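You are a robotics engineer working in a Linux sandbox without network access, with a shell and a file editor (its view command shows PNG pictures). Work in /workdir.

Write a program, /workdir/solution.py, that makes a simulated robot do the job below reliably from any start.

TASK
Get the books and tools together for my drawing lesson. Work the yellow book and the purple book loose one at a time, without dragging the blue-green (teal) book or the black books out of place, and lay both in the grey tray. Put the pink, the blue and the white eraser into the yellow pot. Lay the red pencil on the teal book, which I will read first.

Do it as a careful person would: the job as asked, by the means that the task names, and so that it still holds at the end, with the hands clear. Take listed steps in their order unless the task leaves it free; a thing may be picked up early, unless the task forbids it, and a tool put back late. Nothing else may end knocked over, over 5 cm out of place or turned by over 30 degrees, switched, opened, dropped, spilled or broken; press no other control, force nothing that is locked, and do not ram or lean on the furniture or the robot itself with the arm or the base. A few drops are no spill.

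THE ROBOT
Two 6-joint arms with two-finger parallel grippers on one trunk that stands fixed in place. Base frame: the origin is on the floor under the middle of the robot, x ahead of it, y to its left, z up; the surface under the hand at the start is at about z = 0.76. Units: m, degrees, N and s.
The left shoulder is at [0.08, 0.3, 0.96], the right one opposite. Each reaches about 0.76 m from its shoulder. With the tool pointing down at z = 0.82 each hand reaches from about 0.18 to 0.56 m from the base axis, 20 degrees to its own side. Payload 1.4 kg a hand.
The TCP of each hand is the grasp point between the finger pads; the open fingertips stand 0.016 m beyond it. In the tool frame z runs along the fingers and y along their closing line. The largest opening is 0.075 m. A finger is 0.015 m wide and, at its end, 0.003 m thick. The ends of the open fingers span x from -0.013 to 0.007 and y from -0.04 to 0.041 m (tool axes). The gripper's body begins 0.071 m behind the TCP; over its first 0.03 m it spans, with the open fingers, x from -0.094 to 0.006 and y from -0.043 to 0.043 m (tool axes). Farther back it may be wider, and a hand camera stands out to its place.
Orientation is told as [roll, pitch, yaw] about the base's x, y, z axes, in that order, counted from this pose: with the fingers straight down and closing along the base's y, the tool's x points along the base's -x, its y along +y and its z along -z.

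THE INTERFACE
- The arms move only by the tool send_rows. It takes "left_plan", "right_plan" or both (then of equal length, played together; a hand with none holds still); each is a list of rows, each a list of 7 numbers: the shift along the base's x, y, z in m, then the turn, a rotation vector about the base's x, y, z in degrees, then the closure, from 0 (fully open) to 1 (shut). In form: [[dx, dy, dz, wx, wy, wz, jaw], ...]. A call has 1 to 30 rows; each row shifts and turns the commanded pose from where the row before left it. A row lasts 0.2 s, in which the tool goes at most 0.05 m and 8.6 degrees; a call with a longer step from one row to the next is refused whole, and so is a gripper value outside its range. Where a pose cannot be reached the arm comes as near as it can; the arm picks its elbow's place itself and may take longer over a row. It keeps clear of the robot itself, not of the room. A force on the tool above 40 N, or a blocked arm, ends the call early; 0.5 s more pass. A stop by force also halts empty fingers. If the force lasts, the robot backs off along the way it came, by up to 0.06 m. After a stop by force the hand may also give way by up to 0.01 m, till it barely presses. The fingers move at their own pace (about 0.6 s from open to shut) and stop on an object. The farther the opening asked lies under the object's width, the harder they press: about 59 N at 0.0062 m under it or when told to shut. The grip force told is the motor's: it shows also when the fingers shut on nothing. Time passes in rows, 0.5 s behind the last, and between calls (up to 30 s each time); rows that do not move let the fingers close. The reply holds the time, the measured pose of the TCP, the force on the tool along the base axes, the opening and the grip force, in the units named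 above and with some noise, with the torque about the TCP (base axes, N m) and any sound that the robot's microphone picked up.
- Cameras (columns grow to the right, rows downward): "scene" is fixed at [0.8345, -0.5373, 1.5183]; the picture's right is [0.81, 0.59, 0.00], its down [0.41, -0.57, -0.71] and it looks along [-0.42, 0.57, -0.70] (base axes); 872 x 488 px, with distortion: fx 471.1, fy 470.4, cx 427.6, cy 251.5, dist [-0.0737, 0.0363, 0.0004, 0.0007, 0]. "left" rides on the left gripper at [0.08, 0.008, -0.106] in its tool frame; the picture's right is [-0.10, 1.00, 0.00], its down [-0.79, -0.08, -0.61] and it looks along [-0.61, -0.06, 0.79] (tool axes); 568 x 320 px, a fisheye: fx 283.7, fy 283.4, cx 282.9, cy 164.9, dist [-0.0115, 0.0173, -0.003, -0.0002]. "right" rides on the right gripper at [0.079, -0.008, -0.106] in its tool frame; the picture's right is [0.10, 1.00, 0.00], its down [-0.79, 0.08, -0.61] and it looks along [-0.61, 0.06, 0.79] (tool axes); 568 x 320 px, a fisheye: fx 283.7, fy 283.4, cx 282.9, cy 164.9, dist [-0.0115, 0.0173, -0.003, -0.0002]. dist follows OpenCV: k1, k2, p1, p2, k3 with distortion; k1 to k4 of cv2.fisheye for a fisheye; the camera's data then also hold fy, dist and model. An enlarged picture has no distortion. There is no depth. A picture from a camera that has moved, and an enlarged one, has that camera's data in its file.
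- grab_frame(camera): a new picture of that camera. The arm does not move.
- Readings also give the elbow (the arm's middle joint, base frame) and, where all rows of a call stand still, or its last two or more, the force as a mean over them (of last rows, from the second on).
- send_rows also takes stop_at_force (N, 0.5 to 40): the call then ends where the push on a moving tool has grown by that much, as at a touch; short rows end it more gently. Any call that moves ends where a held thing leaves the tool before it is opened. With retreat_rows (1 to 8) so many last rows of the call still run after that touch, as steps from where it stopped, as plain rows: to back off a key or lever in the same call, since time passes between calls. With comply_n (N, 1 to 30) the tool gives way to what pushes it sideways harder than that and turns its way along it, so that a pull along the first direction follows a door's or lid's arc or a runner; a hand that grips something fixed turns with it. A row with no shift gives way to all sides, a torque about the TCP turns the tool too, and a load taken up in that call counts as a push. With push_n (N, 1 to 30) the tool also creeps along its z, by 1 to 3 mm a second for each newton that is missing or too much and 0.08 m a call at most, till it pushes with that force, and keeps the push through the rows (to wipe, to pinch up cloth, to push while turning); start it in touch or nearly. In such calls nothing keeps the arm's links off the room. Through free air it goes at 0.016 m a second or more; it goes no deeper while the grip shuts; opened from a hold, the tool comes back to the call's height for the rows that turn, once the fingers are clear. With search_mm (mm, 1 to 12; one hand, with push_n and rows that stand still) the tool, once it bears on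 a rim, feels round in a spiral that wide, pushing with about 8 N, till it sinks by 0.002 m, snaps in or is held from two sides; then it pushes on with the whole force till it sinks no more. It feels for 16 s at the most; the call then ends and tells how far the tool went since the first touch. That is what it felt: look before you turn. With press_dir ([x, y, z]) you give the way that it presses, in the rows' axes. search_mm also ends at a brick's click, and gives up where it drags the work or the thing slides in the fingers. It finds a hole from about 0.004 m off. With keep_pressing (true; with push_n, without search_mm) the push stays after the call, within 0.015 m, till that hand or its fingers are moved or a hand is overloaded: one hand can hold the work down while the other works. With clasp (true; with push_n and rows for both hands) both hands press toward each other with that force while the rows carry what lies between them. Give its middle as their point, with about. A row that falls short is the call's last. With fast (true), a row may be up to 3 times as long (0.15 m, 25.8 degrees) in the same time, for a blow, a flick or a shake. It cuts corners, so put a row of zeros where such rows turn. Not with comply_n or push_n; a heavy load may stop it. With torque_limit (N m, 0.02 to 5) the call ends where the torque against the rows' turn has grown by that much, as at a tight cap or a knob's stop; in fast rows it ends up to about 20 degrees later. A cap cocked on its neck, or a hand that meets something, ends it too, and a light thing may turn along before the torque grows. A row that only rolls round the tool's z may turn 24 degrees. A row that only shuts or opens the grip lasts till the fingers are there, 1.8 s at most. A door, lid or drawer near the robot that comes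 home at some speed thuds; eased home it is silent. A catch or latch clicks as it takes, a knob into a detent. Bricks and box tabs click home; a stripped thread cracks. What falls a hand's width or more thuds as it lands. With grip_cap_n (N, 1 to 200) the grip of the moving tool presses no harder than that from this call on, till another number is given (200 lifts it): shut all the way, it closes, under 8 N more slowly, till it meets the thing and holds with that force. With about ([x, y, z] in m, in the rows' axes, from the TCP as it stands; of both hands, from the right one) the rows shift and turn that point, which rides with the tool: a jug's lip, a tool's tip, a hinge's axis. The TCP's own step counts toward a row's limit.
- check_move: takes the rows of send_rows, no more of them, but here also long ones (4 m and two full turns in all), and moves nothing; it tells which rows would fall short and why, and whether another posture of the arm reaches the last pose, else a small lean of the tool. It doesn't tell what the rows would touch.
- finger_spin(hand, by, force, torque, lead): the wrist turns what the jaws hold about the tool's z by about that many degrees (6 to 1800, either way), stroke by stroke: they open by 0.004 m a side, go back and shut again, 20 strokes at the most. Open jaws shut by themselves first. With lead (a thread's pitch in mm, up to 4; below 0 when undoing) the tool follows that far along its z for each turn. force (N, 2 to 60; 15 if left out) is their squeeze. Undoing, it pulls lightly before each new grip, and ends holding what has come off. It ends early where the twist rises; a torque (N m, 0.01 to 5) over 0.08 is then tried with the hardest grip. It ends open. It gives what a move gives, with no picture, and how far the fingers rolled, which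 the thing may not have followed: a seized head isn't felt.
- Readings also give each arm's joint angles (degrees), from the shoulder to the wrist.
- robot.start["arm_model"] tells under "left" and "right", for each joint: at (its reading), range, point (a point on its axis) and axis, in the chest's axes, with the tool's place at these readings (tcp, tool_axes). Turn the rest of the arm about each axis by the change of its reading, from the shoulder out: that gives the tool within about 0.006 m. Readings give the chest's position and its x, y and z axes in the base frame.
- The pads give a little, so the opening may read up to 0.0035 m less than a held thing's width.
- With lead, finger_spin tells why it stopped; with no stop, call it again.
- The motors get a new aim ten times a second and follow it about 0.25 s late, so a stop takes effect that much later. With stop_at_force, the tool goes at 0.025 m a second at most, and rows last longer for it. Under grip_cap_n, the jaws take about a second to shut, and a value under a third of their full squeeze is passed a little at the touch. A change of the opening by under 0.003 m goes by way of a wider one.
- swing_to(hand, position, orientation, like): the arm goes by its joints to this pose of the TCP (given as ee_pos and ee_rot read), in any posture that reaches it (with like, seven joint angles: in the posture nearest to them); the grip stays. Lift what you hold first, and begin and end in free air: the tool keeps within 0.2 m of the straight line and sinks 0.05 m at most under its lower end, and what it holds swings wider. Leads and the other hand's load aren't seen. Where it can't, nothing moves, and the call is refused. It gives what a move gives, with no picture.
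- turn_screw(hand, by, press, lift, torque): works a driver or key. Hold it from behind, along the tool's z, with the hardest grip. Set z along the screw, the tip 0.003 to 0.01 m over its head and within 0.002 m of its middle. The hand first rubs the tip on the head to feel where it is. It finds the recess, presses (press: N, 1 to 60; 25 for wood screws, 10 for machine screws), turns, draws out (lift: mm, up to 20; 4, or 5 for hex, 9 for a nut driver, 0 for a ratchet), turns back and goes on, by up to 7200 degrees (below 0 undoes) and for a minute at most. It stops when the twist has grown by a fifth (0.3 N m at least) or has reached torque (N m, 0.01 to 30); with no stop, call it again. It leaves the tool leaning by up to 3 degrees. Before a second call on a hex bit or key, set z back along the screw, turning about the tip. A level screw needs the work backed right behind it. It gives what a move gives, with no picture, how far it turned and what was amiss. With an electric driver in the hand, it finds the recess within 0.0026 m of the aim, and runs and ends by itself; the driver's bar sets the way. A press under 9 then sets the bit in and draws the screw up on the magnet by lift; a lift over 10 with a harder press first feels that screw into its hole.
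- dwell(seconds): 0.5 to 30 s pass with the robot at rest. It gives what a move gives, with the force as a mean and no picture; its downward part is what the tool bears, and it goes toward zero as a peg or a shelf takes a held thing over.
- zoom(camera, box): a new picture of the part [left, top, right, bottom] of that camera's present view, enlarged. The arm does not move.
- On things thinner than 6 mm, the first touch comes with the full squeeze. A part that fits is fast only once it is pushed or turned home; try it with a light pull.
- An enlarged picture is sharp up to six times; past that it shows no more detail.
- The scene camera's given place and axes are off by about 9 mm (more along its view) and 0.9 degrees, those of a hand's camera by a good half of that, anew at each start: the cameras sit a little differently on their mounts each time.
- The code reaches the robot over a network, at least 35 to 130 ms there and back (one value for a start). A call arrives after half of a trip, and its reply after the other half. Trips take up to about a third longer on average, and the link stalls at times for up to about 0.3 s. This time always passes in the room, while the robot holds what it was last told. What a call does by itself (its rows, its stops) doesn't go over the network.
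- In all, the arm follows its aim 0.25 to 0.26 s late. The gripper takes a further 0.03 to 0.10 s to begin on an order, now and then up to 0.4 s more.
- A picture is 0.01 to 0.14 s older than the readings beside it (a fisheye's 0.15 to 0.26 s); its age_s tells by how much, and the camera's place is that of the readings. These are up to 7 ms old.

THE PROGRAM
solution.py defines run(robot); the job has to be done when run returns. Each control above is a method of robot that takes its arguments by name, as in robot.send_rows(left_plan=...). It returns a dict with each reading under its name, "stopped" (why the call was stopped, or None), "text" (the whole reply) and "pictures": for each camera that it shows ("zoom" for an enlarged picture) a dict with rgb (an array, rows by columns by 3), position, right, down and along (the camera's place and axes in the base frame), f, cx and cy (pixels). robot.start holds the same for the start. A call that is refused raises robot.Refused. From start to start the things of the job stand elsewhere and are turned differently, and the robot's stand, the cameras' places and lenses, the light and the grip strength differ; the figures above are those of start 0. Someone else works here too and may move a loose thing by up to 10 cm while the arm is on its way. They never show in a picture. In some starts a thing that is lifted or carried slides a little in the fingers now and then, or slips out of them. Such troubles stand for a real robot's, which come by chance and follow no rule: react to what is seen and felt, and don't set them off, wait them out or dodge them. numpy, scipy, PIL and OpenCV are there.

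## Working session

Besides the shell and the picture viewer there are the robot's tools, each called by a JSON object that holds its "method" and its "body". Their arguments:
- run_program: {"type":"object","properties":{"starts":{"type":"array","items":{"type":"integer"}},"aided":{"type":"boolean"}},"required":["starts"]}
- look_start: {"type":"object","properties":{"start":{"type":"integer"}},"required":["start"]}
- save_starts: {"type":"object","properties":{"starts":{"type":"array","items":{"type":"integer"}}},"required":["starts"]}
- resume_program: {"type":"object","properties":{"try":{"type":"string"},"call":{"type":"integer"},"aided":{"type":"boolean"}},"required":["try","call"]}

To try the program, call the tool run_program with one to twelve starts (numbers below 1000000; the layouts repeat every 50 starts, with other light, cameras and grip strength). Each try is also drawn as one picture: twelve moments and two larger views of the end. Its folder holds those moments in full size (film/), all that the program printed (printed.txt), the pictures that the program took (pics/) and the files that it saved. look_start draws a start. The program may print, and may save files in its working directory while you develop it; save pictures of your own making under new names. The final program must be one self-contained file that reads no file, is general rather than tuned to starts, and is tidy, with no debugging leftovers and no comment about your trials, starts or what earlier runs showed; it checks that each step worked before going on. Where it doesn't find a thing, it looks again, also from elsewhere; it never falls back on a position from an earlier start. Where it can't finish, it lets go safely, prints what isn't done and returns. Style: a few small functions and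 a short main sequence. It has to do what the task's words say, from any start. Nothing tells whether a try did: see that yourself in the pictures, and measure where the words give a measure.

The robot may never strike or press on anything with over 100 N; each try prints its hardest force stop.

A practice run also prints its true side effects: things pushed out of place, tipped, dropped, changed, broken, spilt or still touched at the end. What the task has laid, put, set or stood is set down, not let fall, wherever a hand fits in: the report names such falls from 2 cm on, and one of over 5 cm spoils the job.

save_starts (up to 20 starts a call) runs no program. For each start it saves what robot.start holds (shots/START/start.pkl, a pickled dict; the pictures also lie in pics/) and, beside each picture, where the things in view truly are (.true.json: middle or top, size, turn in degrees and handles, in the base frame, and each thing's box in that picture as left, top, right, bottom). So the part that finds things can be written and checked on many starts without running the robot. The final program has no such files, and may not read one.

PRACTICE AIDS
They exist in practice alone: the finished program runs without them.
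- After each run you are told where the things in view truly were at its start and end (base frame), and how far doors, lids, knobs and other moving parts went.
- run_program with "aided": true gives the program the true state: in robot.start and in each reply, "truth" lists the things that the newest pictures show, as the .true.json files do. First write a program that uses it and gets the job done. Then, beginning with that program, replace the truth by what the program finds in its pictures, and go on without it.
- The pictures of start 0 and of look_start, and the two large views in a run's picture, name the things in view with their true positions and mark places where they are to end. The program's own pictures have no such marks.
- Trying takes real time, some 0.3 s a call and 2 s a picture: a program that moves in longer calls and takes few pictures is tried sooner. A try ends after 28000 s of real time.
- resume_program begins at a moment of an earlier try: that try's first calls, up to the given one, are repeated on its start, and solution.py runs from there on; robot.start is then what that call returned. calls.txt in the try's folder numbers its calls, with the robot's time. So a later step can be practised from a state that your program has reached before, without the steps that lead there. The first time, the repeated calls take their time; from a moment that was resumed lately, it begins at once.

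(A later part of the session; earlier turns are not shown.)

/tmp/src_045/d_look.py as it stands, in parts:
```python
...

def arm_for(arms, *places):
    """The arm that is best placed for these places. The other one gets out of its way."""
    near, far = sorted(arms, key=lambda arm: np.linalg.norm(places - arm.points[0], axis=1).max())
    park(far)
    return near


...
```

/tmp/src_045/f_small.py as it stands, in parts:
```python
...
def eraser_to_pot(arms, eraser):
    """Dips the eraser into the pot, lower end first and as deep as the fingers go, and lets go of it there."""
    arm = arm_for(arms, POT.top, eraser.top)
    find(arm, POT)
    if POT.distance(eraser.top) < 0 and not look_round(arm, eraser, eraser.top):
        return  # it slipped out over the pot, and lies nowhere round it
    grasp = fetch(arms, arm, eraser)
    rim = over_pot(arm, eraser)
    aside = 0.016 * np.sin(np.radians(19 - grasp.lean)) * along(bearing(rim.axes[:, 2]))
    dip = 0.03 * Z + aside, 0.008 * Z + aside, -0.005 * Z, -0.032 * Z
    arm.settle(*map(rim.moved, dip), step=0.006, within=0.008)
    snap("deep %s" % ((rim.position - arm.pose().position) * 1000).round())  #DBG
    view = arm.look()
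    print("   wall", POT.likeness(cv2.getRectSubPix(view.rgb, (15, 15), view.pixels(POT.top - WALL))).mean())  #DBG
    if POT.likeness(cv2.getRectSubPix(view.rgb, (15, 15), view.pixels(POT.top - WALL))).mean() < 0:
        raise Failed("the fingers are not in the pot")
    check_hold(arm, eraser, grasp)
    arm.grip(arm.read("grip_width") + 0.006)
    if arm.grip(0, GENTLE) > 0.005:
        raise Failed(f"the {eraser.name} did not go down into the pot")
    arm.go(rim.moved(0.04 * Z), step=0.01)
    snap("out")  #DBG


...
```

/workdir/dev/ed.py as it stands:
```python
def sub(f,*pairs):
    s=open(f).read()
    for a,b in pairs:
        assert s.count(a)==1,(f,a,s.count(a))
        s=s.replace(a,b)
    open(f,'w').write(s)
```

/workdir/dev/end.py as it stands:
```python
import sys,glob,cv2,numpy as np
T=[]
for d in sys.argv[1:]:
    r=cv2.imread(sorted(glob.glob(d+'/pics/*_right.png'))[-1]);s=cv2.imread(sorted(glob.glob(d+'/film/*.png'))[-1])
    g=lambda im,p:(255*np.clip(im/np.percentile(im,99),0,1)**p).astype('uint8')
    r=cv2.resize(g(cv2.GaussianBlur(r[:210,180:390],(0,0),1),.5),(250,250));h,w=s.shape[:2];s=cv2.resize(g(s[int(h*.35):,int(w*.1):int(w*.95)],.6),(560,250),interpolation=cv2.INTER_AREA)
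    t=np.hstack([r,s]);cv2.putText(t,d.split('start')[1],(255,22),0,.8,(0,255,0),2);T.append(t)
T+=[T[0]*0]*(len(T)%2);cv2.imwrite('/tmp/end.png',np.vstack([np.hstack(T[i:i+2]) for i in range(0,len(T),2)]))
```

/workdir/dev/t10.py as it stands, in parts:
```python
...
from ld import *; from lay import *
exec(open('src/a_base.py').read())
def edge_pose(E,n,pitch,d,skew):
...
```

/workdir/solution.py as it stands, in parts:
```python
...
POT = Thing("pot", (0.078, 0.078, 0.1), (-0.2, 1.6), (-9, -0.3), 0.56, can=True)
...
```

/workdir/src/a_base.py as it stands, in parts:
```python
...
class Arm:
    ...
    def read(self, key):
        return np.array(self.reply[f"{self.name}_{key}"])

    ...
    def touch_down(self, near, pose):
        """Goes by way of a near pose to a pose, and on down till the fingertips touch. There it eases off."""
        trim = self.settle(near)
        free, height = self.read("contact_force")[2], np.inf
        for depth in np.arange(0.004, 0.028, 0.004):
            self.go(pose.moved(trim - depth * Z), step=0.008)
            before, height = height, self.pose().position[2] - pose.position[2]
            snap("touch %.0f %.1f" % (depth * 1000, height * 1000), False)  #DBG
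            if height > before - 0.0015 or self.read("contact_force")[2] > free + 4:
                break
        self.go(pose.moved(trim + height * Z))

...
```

View /tmp/p.png

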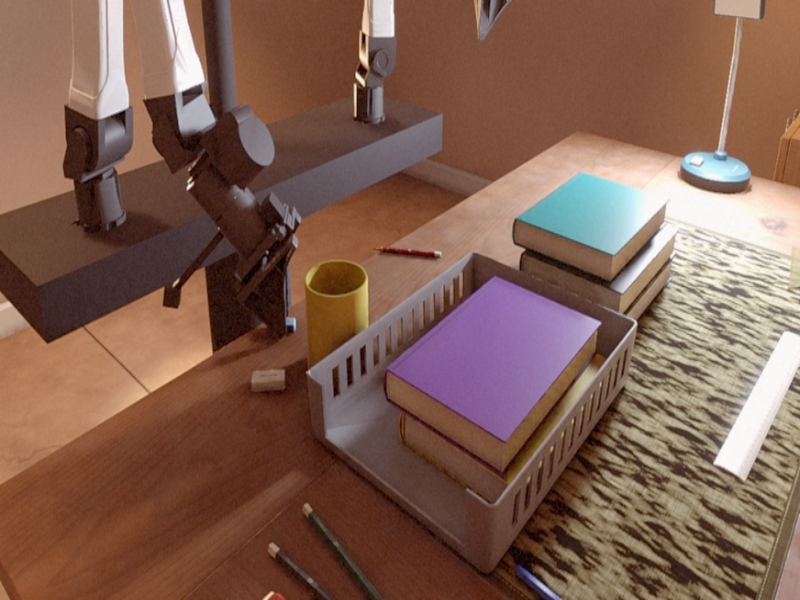

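```bash
cd /workdir && python - <<'E'
exec(open('dev/ed.py').read())
sub('src/a_base.py',('np.arange(0.004, 0.028, 0.004)','np.arange(-0.004, 0.028, 0.004)'),('"""Goes by way of a near pose to a pose, and on down till the fingertips touch. There it eases off."""','"""Goes by way of a near pose down to a pose, in small steps till the fingertips touch. There it eases off."""'))
sub('src/f_small.py',('arm_for(arms, POT.top, eraser.top)','arm_for(arms, POT.top)'))
sub('src/d_look.py',('''def arm_for(arms, *places):
    """The arm that is best placed for these places. The other one gets out of its way."""
    near, far = sorted(arms, key=lambda arm: np.linalg.norm(places - arm.points[0], axis=1).max())''','''def arm_for(arms, place):
    """The arm that is nearer to a place. The other one gets out of its way."""
    near, far = sorted(arms, key=lambda arm: np.linalg.norm(place - arm.points[0]))'''))
E
dev/build.sh final && awk 'length>120' solution.py | wc -l && cp solution.py /tmp/solution_047.py && rm -rf /tmp/src_047 && cp -r src /tmp/src_047
```

```text
981 solution.py
0
```

{"method": "run_program", "body": {"starts": [340,390,303,277,293,261,278,282,286,287,255,258]}}

```text
start 340: the program ran to its end; ended at 572 s after 328 calls; force stops 0; side effects: none; picture: runs/047_start340/film.png
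truly, at the start (base frame, m): book middle [0.246, 0.56, 0.913], turned 50.0 degrees; drawing tray middle [0.509, 0.368, 0.792], turned 45.0 degrees; book middle [0.26, 0.574, 0.879], turned 50.0 degrees; big eraser middle [0.231, 0.375, 0.766], turned 101.0 degrees; pencil pot middle [0.381, 0.091, 0.81], turned 55.0 degrees; eraser middle [0.547, 0.029, 0.766], turned -77.0 degrees; small eraser middle [0.483, 0.047, 0.765], turned 115.0 degrees; two B pencil middle [0.288, 0.221, 0.764], turned -30.0 degrees; book middle [0.269, 0.594, 0.845], turned 50.0 degrees; book middle [0.286, 0.605, 0.811], turned 50.0 degrees; book middle [0.283, 0.608, 0.777], turned 50.0 degrees; instrument drawer middle [0.245, 0.457, 0.659], slid to 0.0 (shut 0.0, open 0.32)
truly, at the end (base frame, m): book middle [0.543, 0.393, 0.781], turned -148.0 degrees; drawing tray middle [0.51, 0.369, 0.792], turned 45.0 degrees; book middle [0.54, 0.386, 0.815], turned -145.0 degrees; pencil pot middle [0.381, 0.091, 0.81], turned 54.0 degrees; two B pencil middle [0.254, 0.592, 0.866], turned 135.0 degrees; book middle [0.269, 0.594, 0.845], turned 50.0 degrees; book middle [0.286, 0.605, 0.811], turned 52.0 degrees; book middle [0.283, 0.608, 0.777], turned 52.0 degrees; long ruler middle [0.515, 0.741, 0.761], turned 133.0 degrees
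truly, parts that move: instrument drawer slides from 0 (shut) to 320 (open) mm: 0 at the start, 0 to 0 on the way, 0 at the end; eraser drawer slides from 0 (shut) to 320 (open) mm: 0 at the start, 0 to 0 on the way, 0 at the end; shavings drawer slides from 0 (shut) to 50 (open) mm: 0 at the start, 0 to 0 on the way, 0 at the end; sharpener crank turns from 0 (shut) to 360 (open) degrees: 0 at the start, 0 to 0 on the way, 0 at the end
Not in its place: nothing

start 390: the program ran to its end; ended at 1110 s after 702 calls; force stops 1, the hardest at 40 N; side effects: none; picture: runs/047_start390/film.png
truly, at the start (base frame, m): book middle [0.246, 0.56, 0.913], turned 50.0 degrees; drawing tray middle [0.509, 0.368, 0.792], turned 45.0 degrees; book middle [0.26, 0.574, 0.879], turned 50.0 degrees; big eraser middle [0.231, 0.375, 0.766], turned 101.0 degrees; pencil pot middle [0.381, 0.091, 0.81], turned 55.0 degrees; eraser middle [0.547, 0.029, 0.766], turned -77.0 degrees; small eraser middle [0.483, 0.047, 0.765], turned 115.0 degrees; two B pencil middle [0.288, 0.221, 0.764], turned -30.0 degrees; book middle [0.269, 0.594, 0.845], turned 50.0 degrees; book middle [0.286, 0.605, 0.811], turned 50.0 degrees; instrument drawer middle [0.245, 0.457, 0.659], slid to 0.0 (shut 0.0, open 0.32)
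truly, at the end (base frame, m): book middle [0.545, 0.392, 0.781], turned -154.0 degrees; drawing tray middle [0.511, 0.368, 0.792], turned 45.0 degrees; book middle [0.542, 0.383, 0.815], turned -155.0 degrees; big eraser middle [0.182, 0.293, 0.766], turned 92.0 degrees; pencil pot middle [0.381, 0.091, 0.81], turned 54.0 degrees; two B pencil middle [0.267, 0.592, 0.866], turned 135.0 degrees; book middle [0.276, 0.597, 0.845], turned 57.0 degrees; book middle [0.286, 0.606, 0.811], turned 61.0 degrees; book middle [0.283, 0.608, 0.777], turned 62.0 degrees; long ruler middle [0.515, 0.741, 0.761], turned 133.0 degrees
truly, parts that move: instrument drawer slides from 0 (shut) to 320 (open) mm: 0 at the start, 0 to 0 on the way, 0 at the end; eraser drawer slides from 0 (shut) to 320 (open) mm: 0 at the start, 0 to 0 on the way, 0 at the end; shavings drawer slides from 0 (shut) to 50 (open) mm: 0 at the start, 0 to 0 on the way, 0 at the end; sharpener crank turns from 0 (shut) to 360 (open) degrees: 0 at the start, 0 to 0 on the way, 0 at the end
Trouble: stopped in row 4 (left hand): the force on the tool passed its limit at 40 N (the readings are from after the stop); the commanded pose is now the measured one
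Trouble: the yellow book does not lie on the pile
Trouble: the pink eraser is not in the fingers
Trouble: the left arm does not reach
Trouble: the pink eraser has moved
Trouble: the pink eraser is not to be seen
Trouble: the pink eraser is not to be seen
Trouble: the pink eraser is not to be seen
Trouble: the pink eraser is not to be seen
Not in its place: pink eraser

start 303: the program ran to its end; ended at 699 s after 381 calls; force stops 0; side effects: none; picture: runs/047_start303/film.png
truly, at the start (base frame, m): book middle [0.57, 0.222, 0.913], turned 5.0 degrees; drawing tray middle [0.62, -0.1, 0.792], turned 0.0 degrees; book middle [0.59, 0.222, 0.879], turned 5.0 degrees; big eraser middle [0.344, 0.03, 0.766], turned -171.0 degrees; pencil pot middle [0.439, -0.168, 0.81], turned 180.0 degrees; eraser middle [0.397, -0.253, 0.766], turned -133.0 degrees; small eraser middle [0.327, -0.169, 0.765], turned -135.0 degrees; two B pencil middle [0.332, 0.106, 0.764], turned -149.0 degrees; book middle [0.61, 0.23, 0.845], turned 5.0 degrees; book middle [0.63, 0.226, 0.811], turned 5.0 degrees; book middle [0.63, 0.23, 0.777], turned 5.0 degrees; hard pencil middle [0.65, -0.35, 0.764], turned -8.0 degrees; soft pencil middle [0.645, -0.385, 0.764], turned 3.0 degrees; shavings drawer middle [0.716, -0.515, 0.781], slid to 0.0 (shut 0.0, open 0.05); sharpener crank middle [0.72, -0.584, 0.819], turned to 0.0 degrees (shut 0.0, open 360.0)
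truly, at the end (base frame, m): book middle [0.665, -0.088, 0.781], turned -123.0 degrees; drawing tray middle [0.623, -0.1, 0.792], turned 0.0 degrees; book middle [0.646, -0.094, 0.815], turned 1.0 degrees; pencil pot middle [0.44, -0.168, 0.81], turned 180.0 degrees; two B pencil middle [0.594, 0.225, 0.866], turned -120.0 degrees; book middle [0.61, 0.23, 0.845], turned 4.0 degrees
truly, parts that move: shavings drawer slides from 0 (shut) to 50 (open) mm: 0 at the start, 0 to 0 on the way, 0 at the end; sharpener crank turns from 0 (shut) to 360 (open) degrees: 0 at the start, 0 to 0 on the way, 0 at the end; instrument drawer slides from 0 (shut) to 320 (open) mm: 0 at the start, 0 to 0 on the way, 0 at the end; eraser drawer slides from 0 (shut) to 320 (open) mm: 0 at the start, 0 to 0 on the way, 0 at the end; lamp head turns from -25 (shut) to 20 (open) degrees: 0 at the start, 0 to 0 on the way, 0 at the end; lamp switch turns from -10 (shut) to 10 (open) degrees: 10 at the start, 10 to 10 on the way, 10 at the end; pencil drawer slides from 0 (shut) to 320 (open) mm: 0 at the start, 0 to 0 on the way, 0 at the end
Trouble: the blue eraser has moved
Not in its place: nothing

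start 277: the program ran to its end; ended at 627 s after 326 calls; force stops 0; side effects: none; picture: runs/047_start277/film.png
truly, at the start (base frame, m): book middle [0.57, 0.222, 0.913], turned 5.0 degrees; drawing tray middle [0.62, -0.1, 0.792], turned 0.0 degrees; book middle [0.59, 0.222, 0.879], turned 5.0 degrees; big eraser middle [0.405, -0.018, 0.766], turned -134.0 degrees; pencil pot middle [0.335, -0.152, 0.81], turned -92.0 degrees; eraser middle [0.306, -0.24, 0.766], turned -126.0 degrees; small eraser middle [0.454, -0.28, 0.765], turned -68.0 degrees; two B pencil middle [0.312, 0.098, 0.764], turned -76.0 degrees; book middle [0.61, 0.23, 0.845], turned 5.0 degrees; book middle [0.63, 0.226, 0.811], turned 5.0 degrees; book middle [0.63, 0.23, 0.777], turned 5.0 degrees; hard pencil middle [0.65, -0.35, 0.764], turned -8.0 degrees; soft pencil middle [0.645, -0.385, 0.764], turned 3.0 degrees; shavings drawer middle [0.716, -0.515, 0.781], slid to 0.0 (shut 0.0, open 0.05); sharpener crank middle [0.72, -0.584, 0.819], turned to 0.0 degrees (shut 0.0, open 360.0)
truly, at the end (base frame, m): book middle [0.654, -0.079, 0.781], turned 23.0 degrees; drawing tray middle [0.62, -0.1, 0.792], turned 0.0 degrees; book middle [0.633, -0.097, 0.815], turned 21.0 degrees; pencil pot middle [0.335, -0.152, 0.81], turned -93.0 degrees; two B pencil middle [0.597, 0.226, 0.866], turned -120.0 degrees; book middle [0.61, 0.23, 0.845], turned 4.0 degrees
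truly, parts that move: shavings drawer slides from 0 (shut) to 50 (open) mm: 0 at the start, 0 to 0 on the way, 0 at the end; sharpener crank turns from 0 (shut) to 360 (open) degrees: 0 at the start, 0 to 0 on the way, 0 at the end; instrument drawer slides from 0 (shut) to 320 (open) mm: 0 at the start, 0 to 0 on the way, 0 at the end; eraser drawer slides from 0 (shut) to 320 (open) mm: 0 at the start, 0 to 0 on the way, 0 at the end; lamp head turns from -25 (shut) to 20 (open) degrees: 0 at the start, 0 to 0 on the way, 0 at the end; lamp switch turns from -10 (shut) to 10 (open) degrees: 10 at the start, 10 to 10 on the way, 10 at the end; pencil drawer slides from 0 (shut) to 320 (open) mm: 0 at the start, 0 to 0 on the way, 0 at the end
Not in its place: nothing

start 293: the program ran to its end; ended at 648 s after 347 calls; force stops 0; side effects: none; picture: runs/047_start293/film.png
truly, at the start (base frame, m): book middle [0.62, 0.272, 0.913], turned 5.0 degrees; drawing tray middle [0.67, -0.05, 0.792], turned 0.0 degrees; book middle [0.64, 0.272, 0.879], turned 5.0 degrees; big eraser middle [0.484, 0.026, 0.766], turned 105.0 degrees; pencil pot middle [0.408, -0.105, 0.81], turned 121.0 degrees; eraser middle [0.379, -0.28, 0.766], turned 160.0 degrees; small eraser middle [0.376, -0.223, 0.765], turned 114.0 degrees; two B pencil middle [0.404, 0.148, 0.764], turned 80.0 degrees; book middle [0.66, 0.28, 0.845], turned 5.0 degrees; book middle [0.68, 0.276, 0.811], turned 5.0 degrees; book middle [0.68, 0.28, 0.777], turned 5.0 degrees; soft pencil middle [0.695, -0.335, 0.764], turned 3.0 degrees; hard pencil middle [0.7, -0.3, 0.764], turned -8.0 degrees; shavings drawer middle [0.766, -0.465, 0.781], slid to 0.0 (shut 0.0, open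 0.05)
truly, at the end (base frame, m): book middle [0.695, -0.047, 0.781], turned -139.0 degrees; drawing tray middle [0.67, -0.05, 0.792], turned 0.0 degrees; book middle [0.686, -0.045, 0.815], turned -90.0 degrees; pencil pot middle [0.408, -0.105, 0.81], turned 121.0 degrees; two B pencil middle [0.651, 0.28, 0.866], turned 119.0 degrees; book middle [0.66, 0.28, 0.845], turned 4.0 degrees
truly, parts that move: shavings drawer slides from 0 (shut) to 50 (open) mm: 0 at the start, 0 to 0 on the way, 0 at the end; instrument drawer slides from 0 (shut) to 320 (open) mm: 0 at the start, 0 to 0 on the way, 0 at the end; eraser drawer slides from 0 (shut) to 320 (open) mm: 0 at the start, 0 to 0 on the way, 0 at the end; sharpener crank turns from 0 (shut) to 360 (open) degrees: 0 at the start, 0 to 0 on the way, 0 at the end
Trouble: the pink eraser has moved
Not in its place: nothing

start 261: the program ran to its end; ended at 607 s after 323 calls; force stops 0; side effects: none; picture: runs/047_start261/film.png
truly, at the start (base frame, m): book middle [0.62, 0.272, 0.913], turned 5.0 degrees; drawing tray middle [0.67, -0.05, 0.792], turned 0.0 degrees; book middle [0.64, 0.272, 0.879], turned 5.0 degrees; big eraser middle [0.373, 0.037, 0.766], turned -4.0 degrees; pencil pot middle [0.393, -0.147, 0.81], turned -177.0 degrees; eraser middle [0.491, -0.151, 0.766], turned 18.0 degrees; small eraser middle [0.433, -0.288, 0.765], turned 157.0 degrees; two B pencil middle [0.468, 0.164, 0.764], turned 51.0 degrees; book middle [0.66, 0.28, 0.845], turned 5.0 degrees; book middle [0.68, 0.276, 0.811], turned 5.0 degrees; book middle [0.68, 0.28, 0.777], turned 5.0 degrees; soft pencil middle [0.695, -0.335, 0.764], turned 3.0 degrees; hard pencil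 middle [0.7, -0.3, 0.764], turned -8.0 degrees; shavings drawer middle [0.766, -0.465, 0.781], slid to 0.0 (shut 0.0, open 0.05)
truly, at the end (base frame, m): book middle [0.709, -0.044, 0.781], turned -123.0 degrees; drawing tray middle [0.67, -0.05, 0.792], turned 0.0 degrees; book middle [0.692, -0.045, 0.815], turned -20.0 degrees; pencil pot middle [0.394, -0.147, 0.81], turned -177.0 degrees; two B pencil middle [0.649, 0.28, 0.866], turned 60.0 degrees; book middle [0.66, 0.28, 0.845], turned 4.0 degrees
truly, parts that move: shavings drawer slides from 0 (shut) to 50 (open) mm: 0 at the start, 0 to 0 on the way, 0 at the end; eraser drawer slides from 0 (shut) to 320 (open) mm: 0 at the start, 0 to 0 on the way, 0 at the end; instrument drawer slides from 0 (shut) to 320 (open) mm: 0 at the start, 0 to 0 on the way, 0 at the end; lamp head turns from -25 (shut) to 20 (open) degrees: 0 at the start, 0 to 0 on the way, 0 at the end; sharpener crank turns from 0 (shut) to 360 (open) degrees: 0 at the start, 0 to 0 on the way, 0 at the end; pencil drawer slides from 0 (shut) to 320 (open) mm: 0 at the start, 0 to 0 on the way, 0 at the end
Not in its place: nothing

start 278: the program ran to its end; ended at 623 s after 325 calls; force stops 0; side effects: none; picture: runs/047_start278/film.png
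truly, at the start (base frame, m): book middle [0.52, 0.222, 0.913], turned 5.0 degrees; drawing tray middle [0.545, -0.076, 0.792], turned -179.0 degrees; book middle [0.54, 0.222, 0.879], turned 5.0 degrees; big eraser middle [0.372, 0.062, 0.766], turned -90.0 degrees; pencil pot middle [0.299, -0.181, 0.81], turned 3.0 degrees; eraser middle [0.39, -0.213, 0.766], turned -86.0 degrees; small eraser middle [0.424, -0.321, 0.765], turned -155.0 degrees; two B pencil middle [0.285, -0.015, 0.764], turned 96.0 degrees; book middle [0.56, 0.23, 0.845], turned 5.0 degrees; hard pencil middle [0.6, -0.35, 0.764], turned -8.0 degrees; soft pencil middle [0.595, -0.385, 0.764], turned 3.0 degrees; book middle [0.58, 0.226, 0.811], turned 5.0 degrees; book middle [0.58, 0.23, 0.777], turned 5.0 degrees; shavings drawer middle [0.666, -0.515, 0.781], slid to 0.0 (shut 0.0, open 0.05); sharpener crank middle [0.67, -0.584, 0.819], turned to 0.0 degrees (shut 0.0, open 360.0); colour pencil middle [0.79, -0.285, 0.764], turned 1.0 degrees
truly, at the end (base frame, m): book middle [0.579, -0.072, 0.781], turned 3.0 degrees; drawing tray middle [0.545, -0.076, 0.792], turned -179.0 degrees; book middle [0.561, -0.073, 0.815], turned -139.0 degrees; pencil pot middle [0.3, -0.18, 0.81], turned 3.0 degrees; two B pencil middle [0.544, 0.226, 0.866], turned -91.0 degrees; book middle [0.56, 0.23, 0.845], turned -12.0 degrees
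truly, parts that move: shavings drawer slides from 0 (shut) to 50 (open) mm: 0 at the start, 0 to 0 on the way, 0 at the end; sharpener crank turns from 0 (shut) to 360 (open) degrees: 0 at the start, 0 to 0 on the way, 0 at the end; instrument drawer slides from 0 (shut) to 320 (open) mm: 0 at the start, 0 to 0 on the way, 0 at the end; pencil drawer slides from 0 (shut) to 320 (open) mm: 0 at the start, 0 to 0 on the way, 0 at the end; eraser drawer slides from 0 (shut) to 320 (open) mm: 0 at the start, 0 to 0 on the way, 0 at the end
Not in its place: nothing

start 282: the program ran to its end; ended at 635 s after 350 calls; force stops 0; side effects: none; picture: runs/047_start282/film.png
truly, at the start (base frame, m): book middle [0.52, 0.172, 0.913], turned 5.0 degrees; drawing tray middle [0.57, -0.15, 0.792], turned 0.0 degrees; book middle [0.54, 0.172, 0.879], turned 5.0 degrees; big eraser middle [0.378, -0.03, 0.766], turned 179.0 degrees; pencil pot middle [0.306, -0.11, 0.81], turned 10.0 degrees; eraser middle [0.403, -0.226, 0.766], turned -48.0 degrees; small eraser middle [0.287, -0.24, 0.765], turned -23.0 degrees; two B pencil middle [0.313, 0.06, 0.764], turned 170.0 degrees; book middle [0.56, 0.18, 0.845], turned 5.0 degrees; hard pencil middle [0.6, -0.4, 0.764], turned -8.0 degrees; soft pencil middle [0.595, -0.435, 0.764], turned 3.0 degrees; book middle [0.58, 0.176, 0.811], turned 5.0 degrees; book middle [0.58, 0.18, 0.777], turned 5.0 degrees; shavings drawer middle [0.666, -0.565, 0.781], slid to 0.0 (shut 0.0, open 0.05); colour pencil middle [0.79, -0.335, 0.764], turned 1.0 degrees; colour pencil middle [0.8, -0.3, 0.764], turned -2.0 degrees
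truly, at the end (base frame, m): book middle [0.603, -0.139, 0.781], turned -151.0 degrees; drawing tray middle [0.57, -0.15, 0.792], turned 0.0 degrees; book middle [0.583, -0.143, 0.815], turned -127.0 degrees; pencil pot middle [0.306, -0.11, 0.81], turned 10.0 degrees; two B pencil middle [0.547, 0.18, 0.866], turned 60.0 degrees; book middle [0.56, 0.18, 0.845], turned -38.0 degrees
truly, parts that move: shavings drawer slides from 0 (shut) to 50 (open) mm: 0 at the start, 0 to 0 on the way, 0 at the end; sharpener crank turns from 0 (shut) to 360 (open) degrees: 0 at the start, 0 to 0 on the way, 0 at the end; lamp head turns from -25 (shut) to 20 (open) degrees: 0 at the start, 0 to 0 on the way, 0 at the end; lamp switch turns from -10 (shut) to 10 (open) degrees: 10 at the start, 10 to 10 on the way, 10 at the end; eraser drawer slides from 0 (shut) to 320 (open) mm: 0 at the start, 0 to 0 on the way, 0 at the end; pencil drawer slides from 0 (shut) to 320 (open) mm: 0 at the start, 0 to 0 on the way, 0 at the end; instrument drawer slides from 0 (shut) to 320 (open) mm: 0 at the start, 0 to 0 on the way, 0 at the end
Trouble: the red pencil is not in the fingers
Not in its place: nothing

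start 286: the program ran to its end; ended at 706 s after 371 calls; force stops 0; side effects: none; picture: runs/047_start286/film.png
truly, at the start (base frame, m): book middle [0.57, 0.272, 0.913], turned 5.0 degrees; drawing tray middle [0.668, -0.035, 0.792], turned -85.0 degrees; book middle [0.59, 0.272, 0.879], turned 5.0 degrees; big eraser middle [0.42, 0.075, 0.766], turned -83.0 degrees; pencil pot middle [0.419, -0.151, 0.81], turned -81.0 degrees; eraser middle [0.429, -0.316, 0.766], turned -16.0 degrees; small eraser middle [0.341, -0.163, 0.765], turned -174.0 degrees; two B pencil middle [0.332, 0.037, 0.764], turned -117.0 degrees; book middle [0.61, 0.28, 0.845], turned 5.0 degrees; book middle [0.63, 0.276, 0.811], turned 5.0 degrees; book middle [0.63, 0.28, 0.777], turned 5.0 degrees; soft pencil middle [0.645, -0.335, 0.764], turned 3.0 degrees; hard pencil middle [0.65, -0.3, 0.764], turned -8.0 degrees; shavings drawer middle [0.716, -0.465, 0.781], slid to 0.0 (shut 0.0, open 0.05); sharpener crank middle [0.72, -0.534, 0.819], turned to 0.0 degrees (shut 0.0, open 360.0)
truly, at the end (base frame, m): book middle [0.693, -0.029, 0.781], turned -106.0 degrees; drawing tray middle [0.668, -0.035, 0.792], turned -85.0 degrees; book middle [0.679, -0.031, 0.815], turned -22.0 degrees; pencil pot middle [0.419, -0.151, 0.81], turned -81.0 degrees; two B pencil middle [0.598, 0.274, 0.866], turned -120.0 degrees; book middle [0.61, 0.28, 0.845], turned 4.0 degrees
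truly, parts that move: shavings drawer slides from 0 (shut) to 50 (open) mm: 0 at the start, 0 to 0 on the way, 0 at the end; sharpener crank turns from 0 (shut) to 360 (open) degrees: 0 at the start, 0 to 0 on the way, 0 at the end; instrument drawer slides from 0 (shut) to 320 (open) mm: 0 at the start, 0 to 0 on the way, 0 at the end; eraser drawer slides from 0 (shut) to 320 (open) mm: 0 at the start, 0 to 0 on the way, 0 at the end; pencil drawer slides from 0 (shut) to 320 (open) mm: 0 at the start, 0 to 0 on the way, 0 at the end
Not in its place: nothing

start 287: the program ran to its end; ended at 619 s after 324 calls; force stops 0; side effects: none; picture: runs/047_start287/film.png
truly, at the start (base frame, m): book middle [0.57, 0.272, 0.913], turned 5.0 degrees; drawing tray middle [0.62, -0.05, 0.792], turned 0.0 degrees; book middle [0.59, 0.272, 0.879], turned 5.0 degrees; big eraser middle [0.456, 0.001, 0.766], turned 86.0 degrees; pencil pot middle [0.385, -0.105, 0.81], turned -57.0 degrees; eraser middle [0.465, -0.265, 0.766], turned -133.0 degrees; small eraser middle [0.348, -0.241, 0.765], turned -146.0 degrees; two B pencil middle [0.347, 0.18, 0.764], turned -130.0 degrees; book middle [0.61, 0.28, 0.845], turned 5.0 degrees; book middle [0.63, 0.276, 0.811], turned 5.0 degrees; book middle [0.63, 0.28, 0.777], turned 5.0 degrees; soft pencil middle [0.645, -0.335, 0.764], turned 3.0 degrees; hard pencil middle [0.65, -0.3, 0.764], turned -8.0 degrees; shavings drawer middle [0.716, -0.465, 0.781], slid to 0.0 (shut 0.0, open 0.05); sharpener crank middle [0.72, -0.534, 0.819], turned to 0.0 degrees (shut 0.0, open 360.0)
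truly, at the end (base frame, m): book middle [0.654, -0.048, 0.781], turned -162.0 degrees; drawing tray middle [0.62, -0.05, 0.792], turned 0.0 degrees; book middle [0.643, -0.047, 0.815], turned -133.0 degrees; pencil pot middle [0.385, -0.105, 0.81], turned -58.0 degrees; eraser middle [0.388, -0.105, 0.795], turned -149.0 degrees; two B pencil middle [0.601, 0.28, 0.866], turned 120.0 degrees; book middle [0.61, 0.28, 0.845], turned 4.0 degrees
truly, parts that move: shavings drawer slides from 0 (shut) to 50 (open) mm: 0 at the start, 0 to 0 on the way, 0 at the end; sharpener crank turns from 0 (shut) to 360 (open) degrees: 0 at the start, 0 to 0 on the way, 0 at the end; instrument drawer slides from 0 (shut) to 320 (open) mm: 0 at the start, 0 to 0 on the way, 0 at the end; eraser drawer slides from 0 (shut) to 320 (open) mm: 0 at the start, 0 to 0 on the way, 0 at the end
Not in its place: nothing

start 255: the program ran to its end; ended at 662 s after 350 calls; force stops 0; side effects: none; picture: runs/047_start255/film.png
truly, at the start (base frame, m): book middle [0.57, 0.222, 0.913], turned 5.0 degrees; drawing tray middle [0.62, -0.1, 0.792], turned 0.0 degrees; book middle [0.59, 0.222, 0.879], turned 5.0 degrees; big eraser middle [0.401, 0.081, 0.766], turned -119.0 degrees; pencil pot middle [0.42, -0.198, 0.81], turned -105.0 degrees; eraser middle [0.4, -0.285, 0.766], turned 59.0 degrees; small eraser middle [0.31, -0.244, 0.765], turned -22.0 degrees; two B pencil middle [0.32, -0.045, 0.764], turned 72.0 degrees; book middle [0.61, 0.23, 0.845], turned 5.0 degrees; book middle [0.63, 0.226, 0.811], turned 5.0 degrees; book middle [0.63, 0.23, 0.777], turned 5.0 degrees; hard pencil middle [0.65, -0.35, 0.764], turned -8.0 degrees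; soft pencil middle [0.645, -0.385, 0.764], turned 3.0 degrees; shavings drawer middle [0.716, -0.515, 0.781], slid to 0.0 (shut 0.0, open 0.05); sharpener crank middle [0.72, -0.584, 0.819], turned to 0.0 degrees (shut 0.0, open 360.0)
truly, at the end (base frame, m): book middle [0.656, -0.093, 0.781], turned -123.0 degrees; drawing tray middle [0.62, -0.1, 0.792], turned 0.0 degrees; book middle [0.639, -0.089, 0.815], turned -79.0 degrees; pencil pot middle [0.42, -0.198, 0.81], turned -105.0 degrees; two B pencil middle [0.592, 0.233, 0.866], turned 61.0 degrees; book middle [0.61, 0.23, 0.845], turned 4.0 degrees
truly, parts that move: shavings drawer slides from 0 (shut) to 50 (open) mm: 0 at the start, 0 to 0 on the way, 0 at the end; sharpener crank turns from 0 (shut) to 360 (open) degrees: 0 at the start, 0 to 0 on the way, 0 at the end; instrument drawer slides from 0 (shut) to 320 (open) mm: 0 at the start, 0 to 0 on the way, 0 at the end; eraser drawer slides from 0 (shut) to 320 (open) mm: 0 at the start, 0 to 0 on the way, 0 at the end; lamp switch turns from -10 (shut) to 10 (open) degrees: 10 at the start, 10 to 10 on the way, 10 at the end; pencil drawer slides from 0 (shut) to 320 (open) mm: 0 at the start, 0 to 0 on the way, 0 at the end
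Trouble: the blue eraser is not in the fingers
Not in its place: nothing

start 258: the program ran to its end; ended at 730 s after 374 calls; force stops 0; side effects: none; picture: runs/047_start258/film.png
truly, at the start (base frame, m): book middle [0.62, 0.222, 0.913], turned 5.0 degrees; drawing tray middle [0.714, -0.07, 0.792], turned -87.0 degrees; book middle [0.64, 0.222, 0.879], turned 5.0 degrees; big eraser middle [0.459, -0.022, 0.766], turned -31.0 degrees; pencil pot middle [0.421, -0.154, 0.81], turned -30.0 degrees; eraser middle [0.45, -0.37, 0.766], turned 101.0 degrees; small eraser middle [0.393, -0.291, 0.765], turned -128.0 degrees; two B pencil middle [0.37, 0.025, 0.764], turned 51.0 degrees; book middle [0.66, 0.23, 0.845], turned 5.0 degrees; eraser drawer middle [0.547, -0.257, 0.659], slid to 0.0 (shut 0.0, open 0.32); book middle [0.68, 0.226, 0.811], turned 5.0 degrees; instrument drawer middle [0.547, 0.15, 0.659], slid to 0.0 (shut 0.0, open 0.32); book middle [0.68, 0.23, 0.777], turned 5.0 degrees; hard pencil middle [0.7, -0.35, 0.764], turned -8.0 degrees; soft pencil middle [0.695, -0.385, 0.764], turned 3.0 degrees; pencil drawer middle [0.547, 0.557, 0.659], slid to 0.0 (shut 0.0, open 0.32)
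truly, at the end (base frame, m): book middle [0.743, -0.07, 0.781], turned -24.0 degrees; drawing tray middle [0.714, -0.07, 0.792], turned -87.0 degrees; book middle [0.711, -0.067, 0.815], turned -19.0 degrees; pencil pot middle [0.422, -0.154, 0.81], turned -30.0 degrees; two B pencil middle [0.641, 0.233, 0.866], turned -90.0 degrees; book middle [0.66, 0.23, 0.845], turned 4.0 degrees
truly, parts that move: eraser drawer slides from 0 (shut) to 320 (open) mm: 0 at the start, 0 to 0 on the way, 0 at the end; instrument drawer slides from 0 (shut) to 320 (open) mm: 0 at the start, 0 to 0 on the way, 0 at the end; pencil drawer slides from 0 (shut) to 320 (open) mm: 0 at the start, 0 to 0 on the way, 0 at the end; shavings drawer slides from 0 (shut) to 50 (open) mm: 0 at the start, 0 to 0 on the way, 0 at the end; lamp head turns from -25 (shut) to 20 (open) degrees: 0 at the start, 0 to 0 on the way, 0 at the end; sharpener crank turns from 0 (shut) to 360 (open) degrees: 0 at the start, 0 to 0 on the way, 0 at the end
Not in its place: nothing
```

```bash
cd /workdir && ls runs | tail -15 && cmp solution.py /tmp/solution_047.py && wc -l solution.py && python dev/end.py runs/047_start* 
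```

```text
045_start267
045_start290
046_start253
047_start255
047_start258
047_start261
047_start277
047_start278
047_start282
047_start286
047_start287
047_start293
047_start303
047_start340
047_start390
981 solution.py
```

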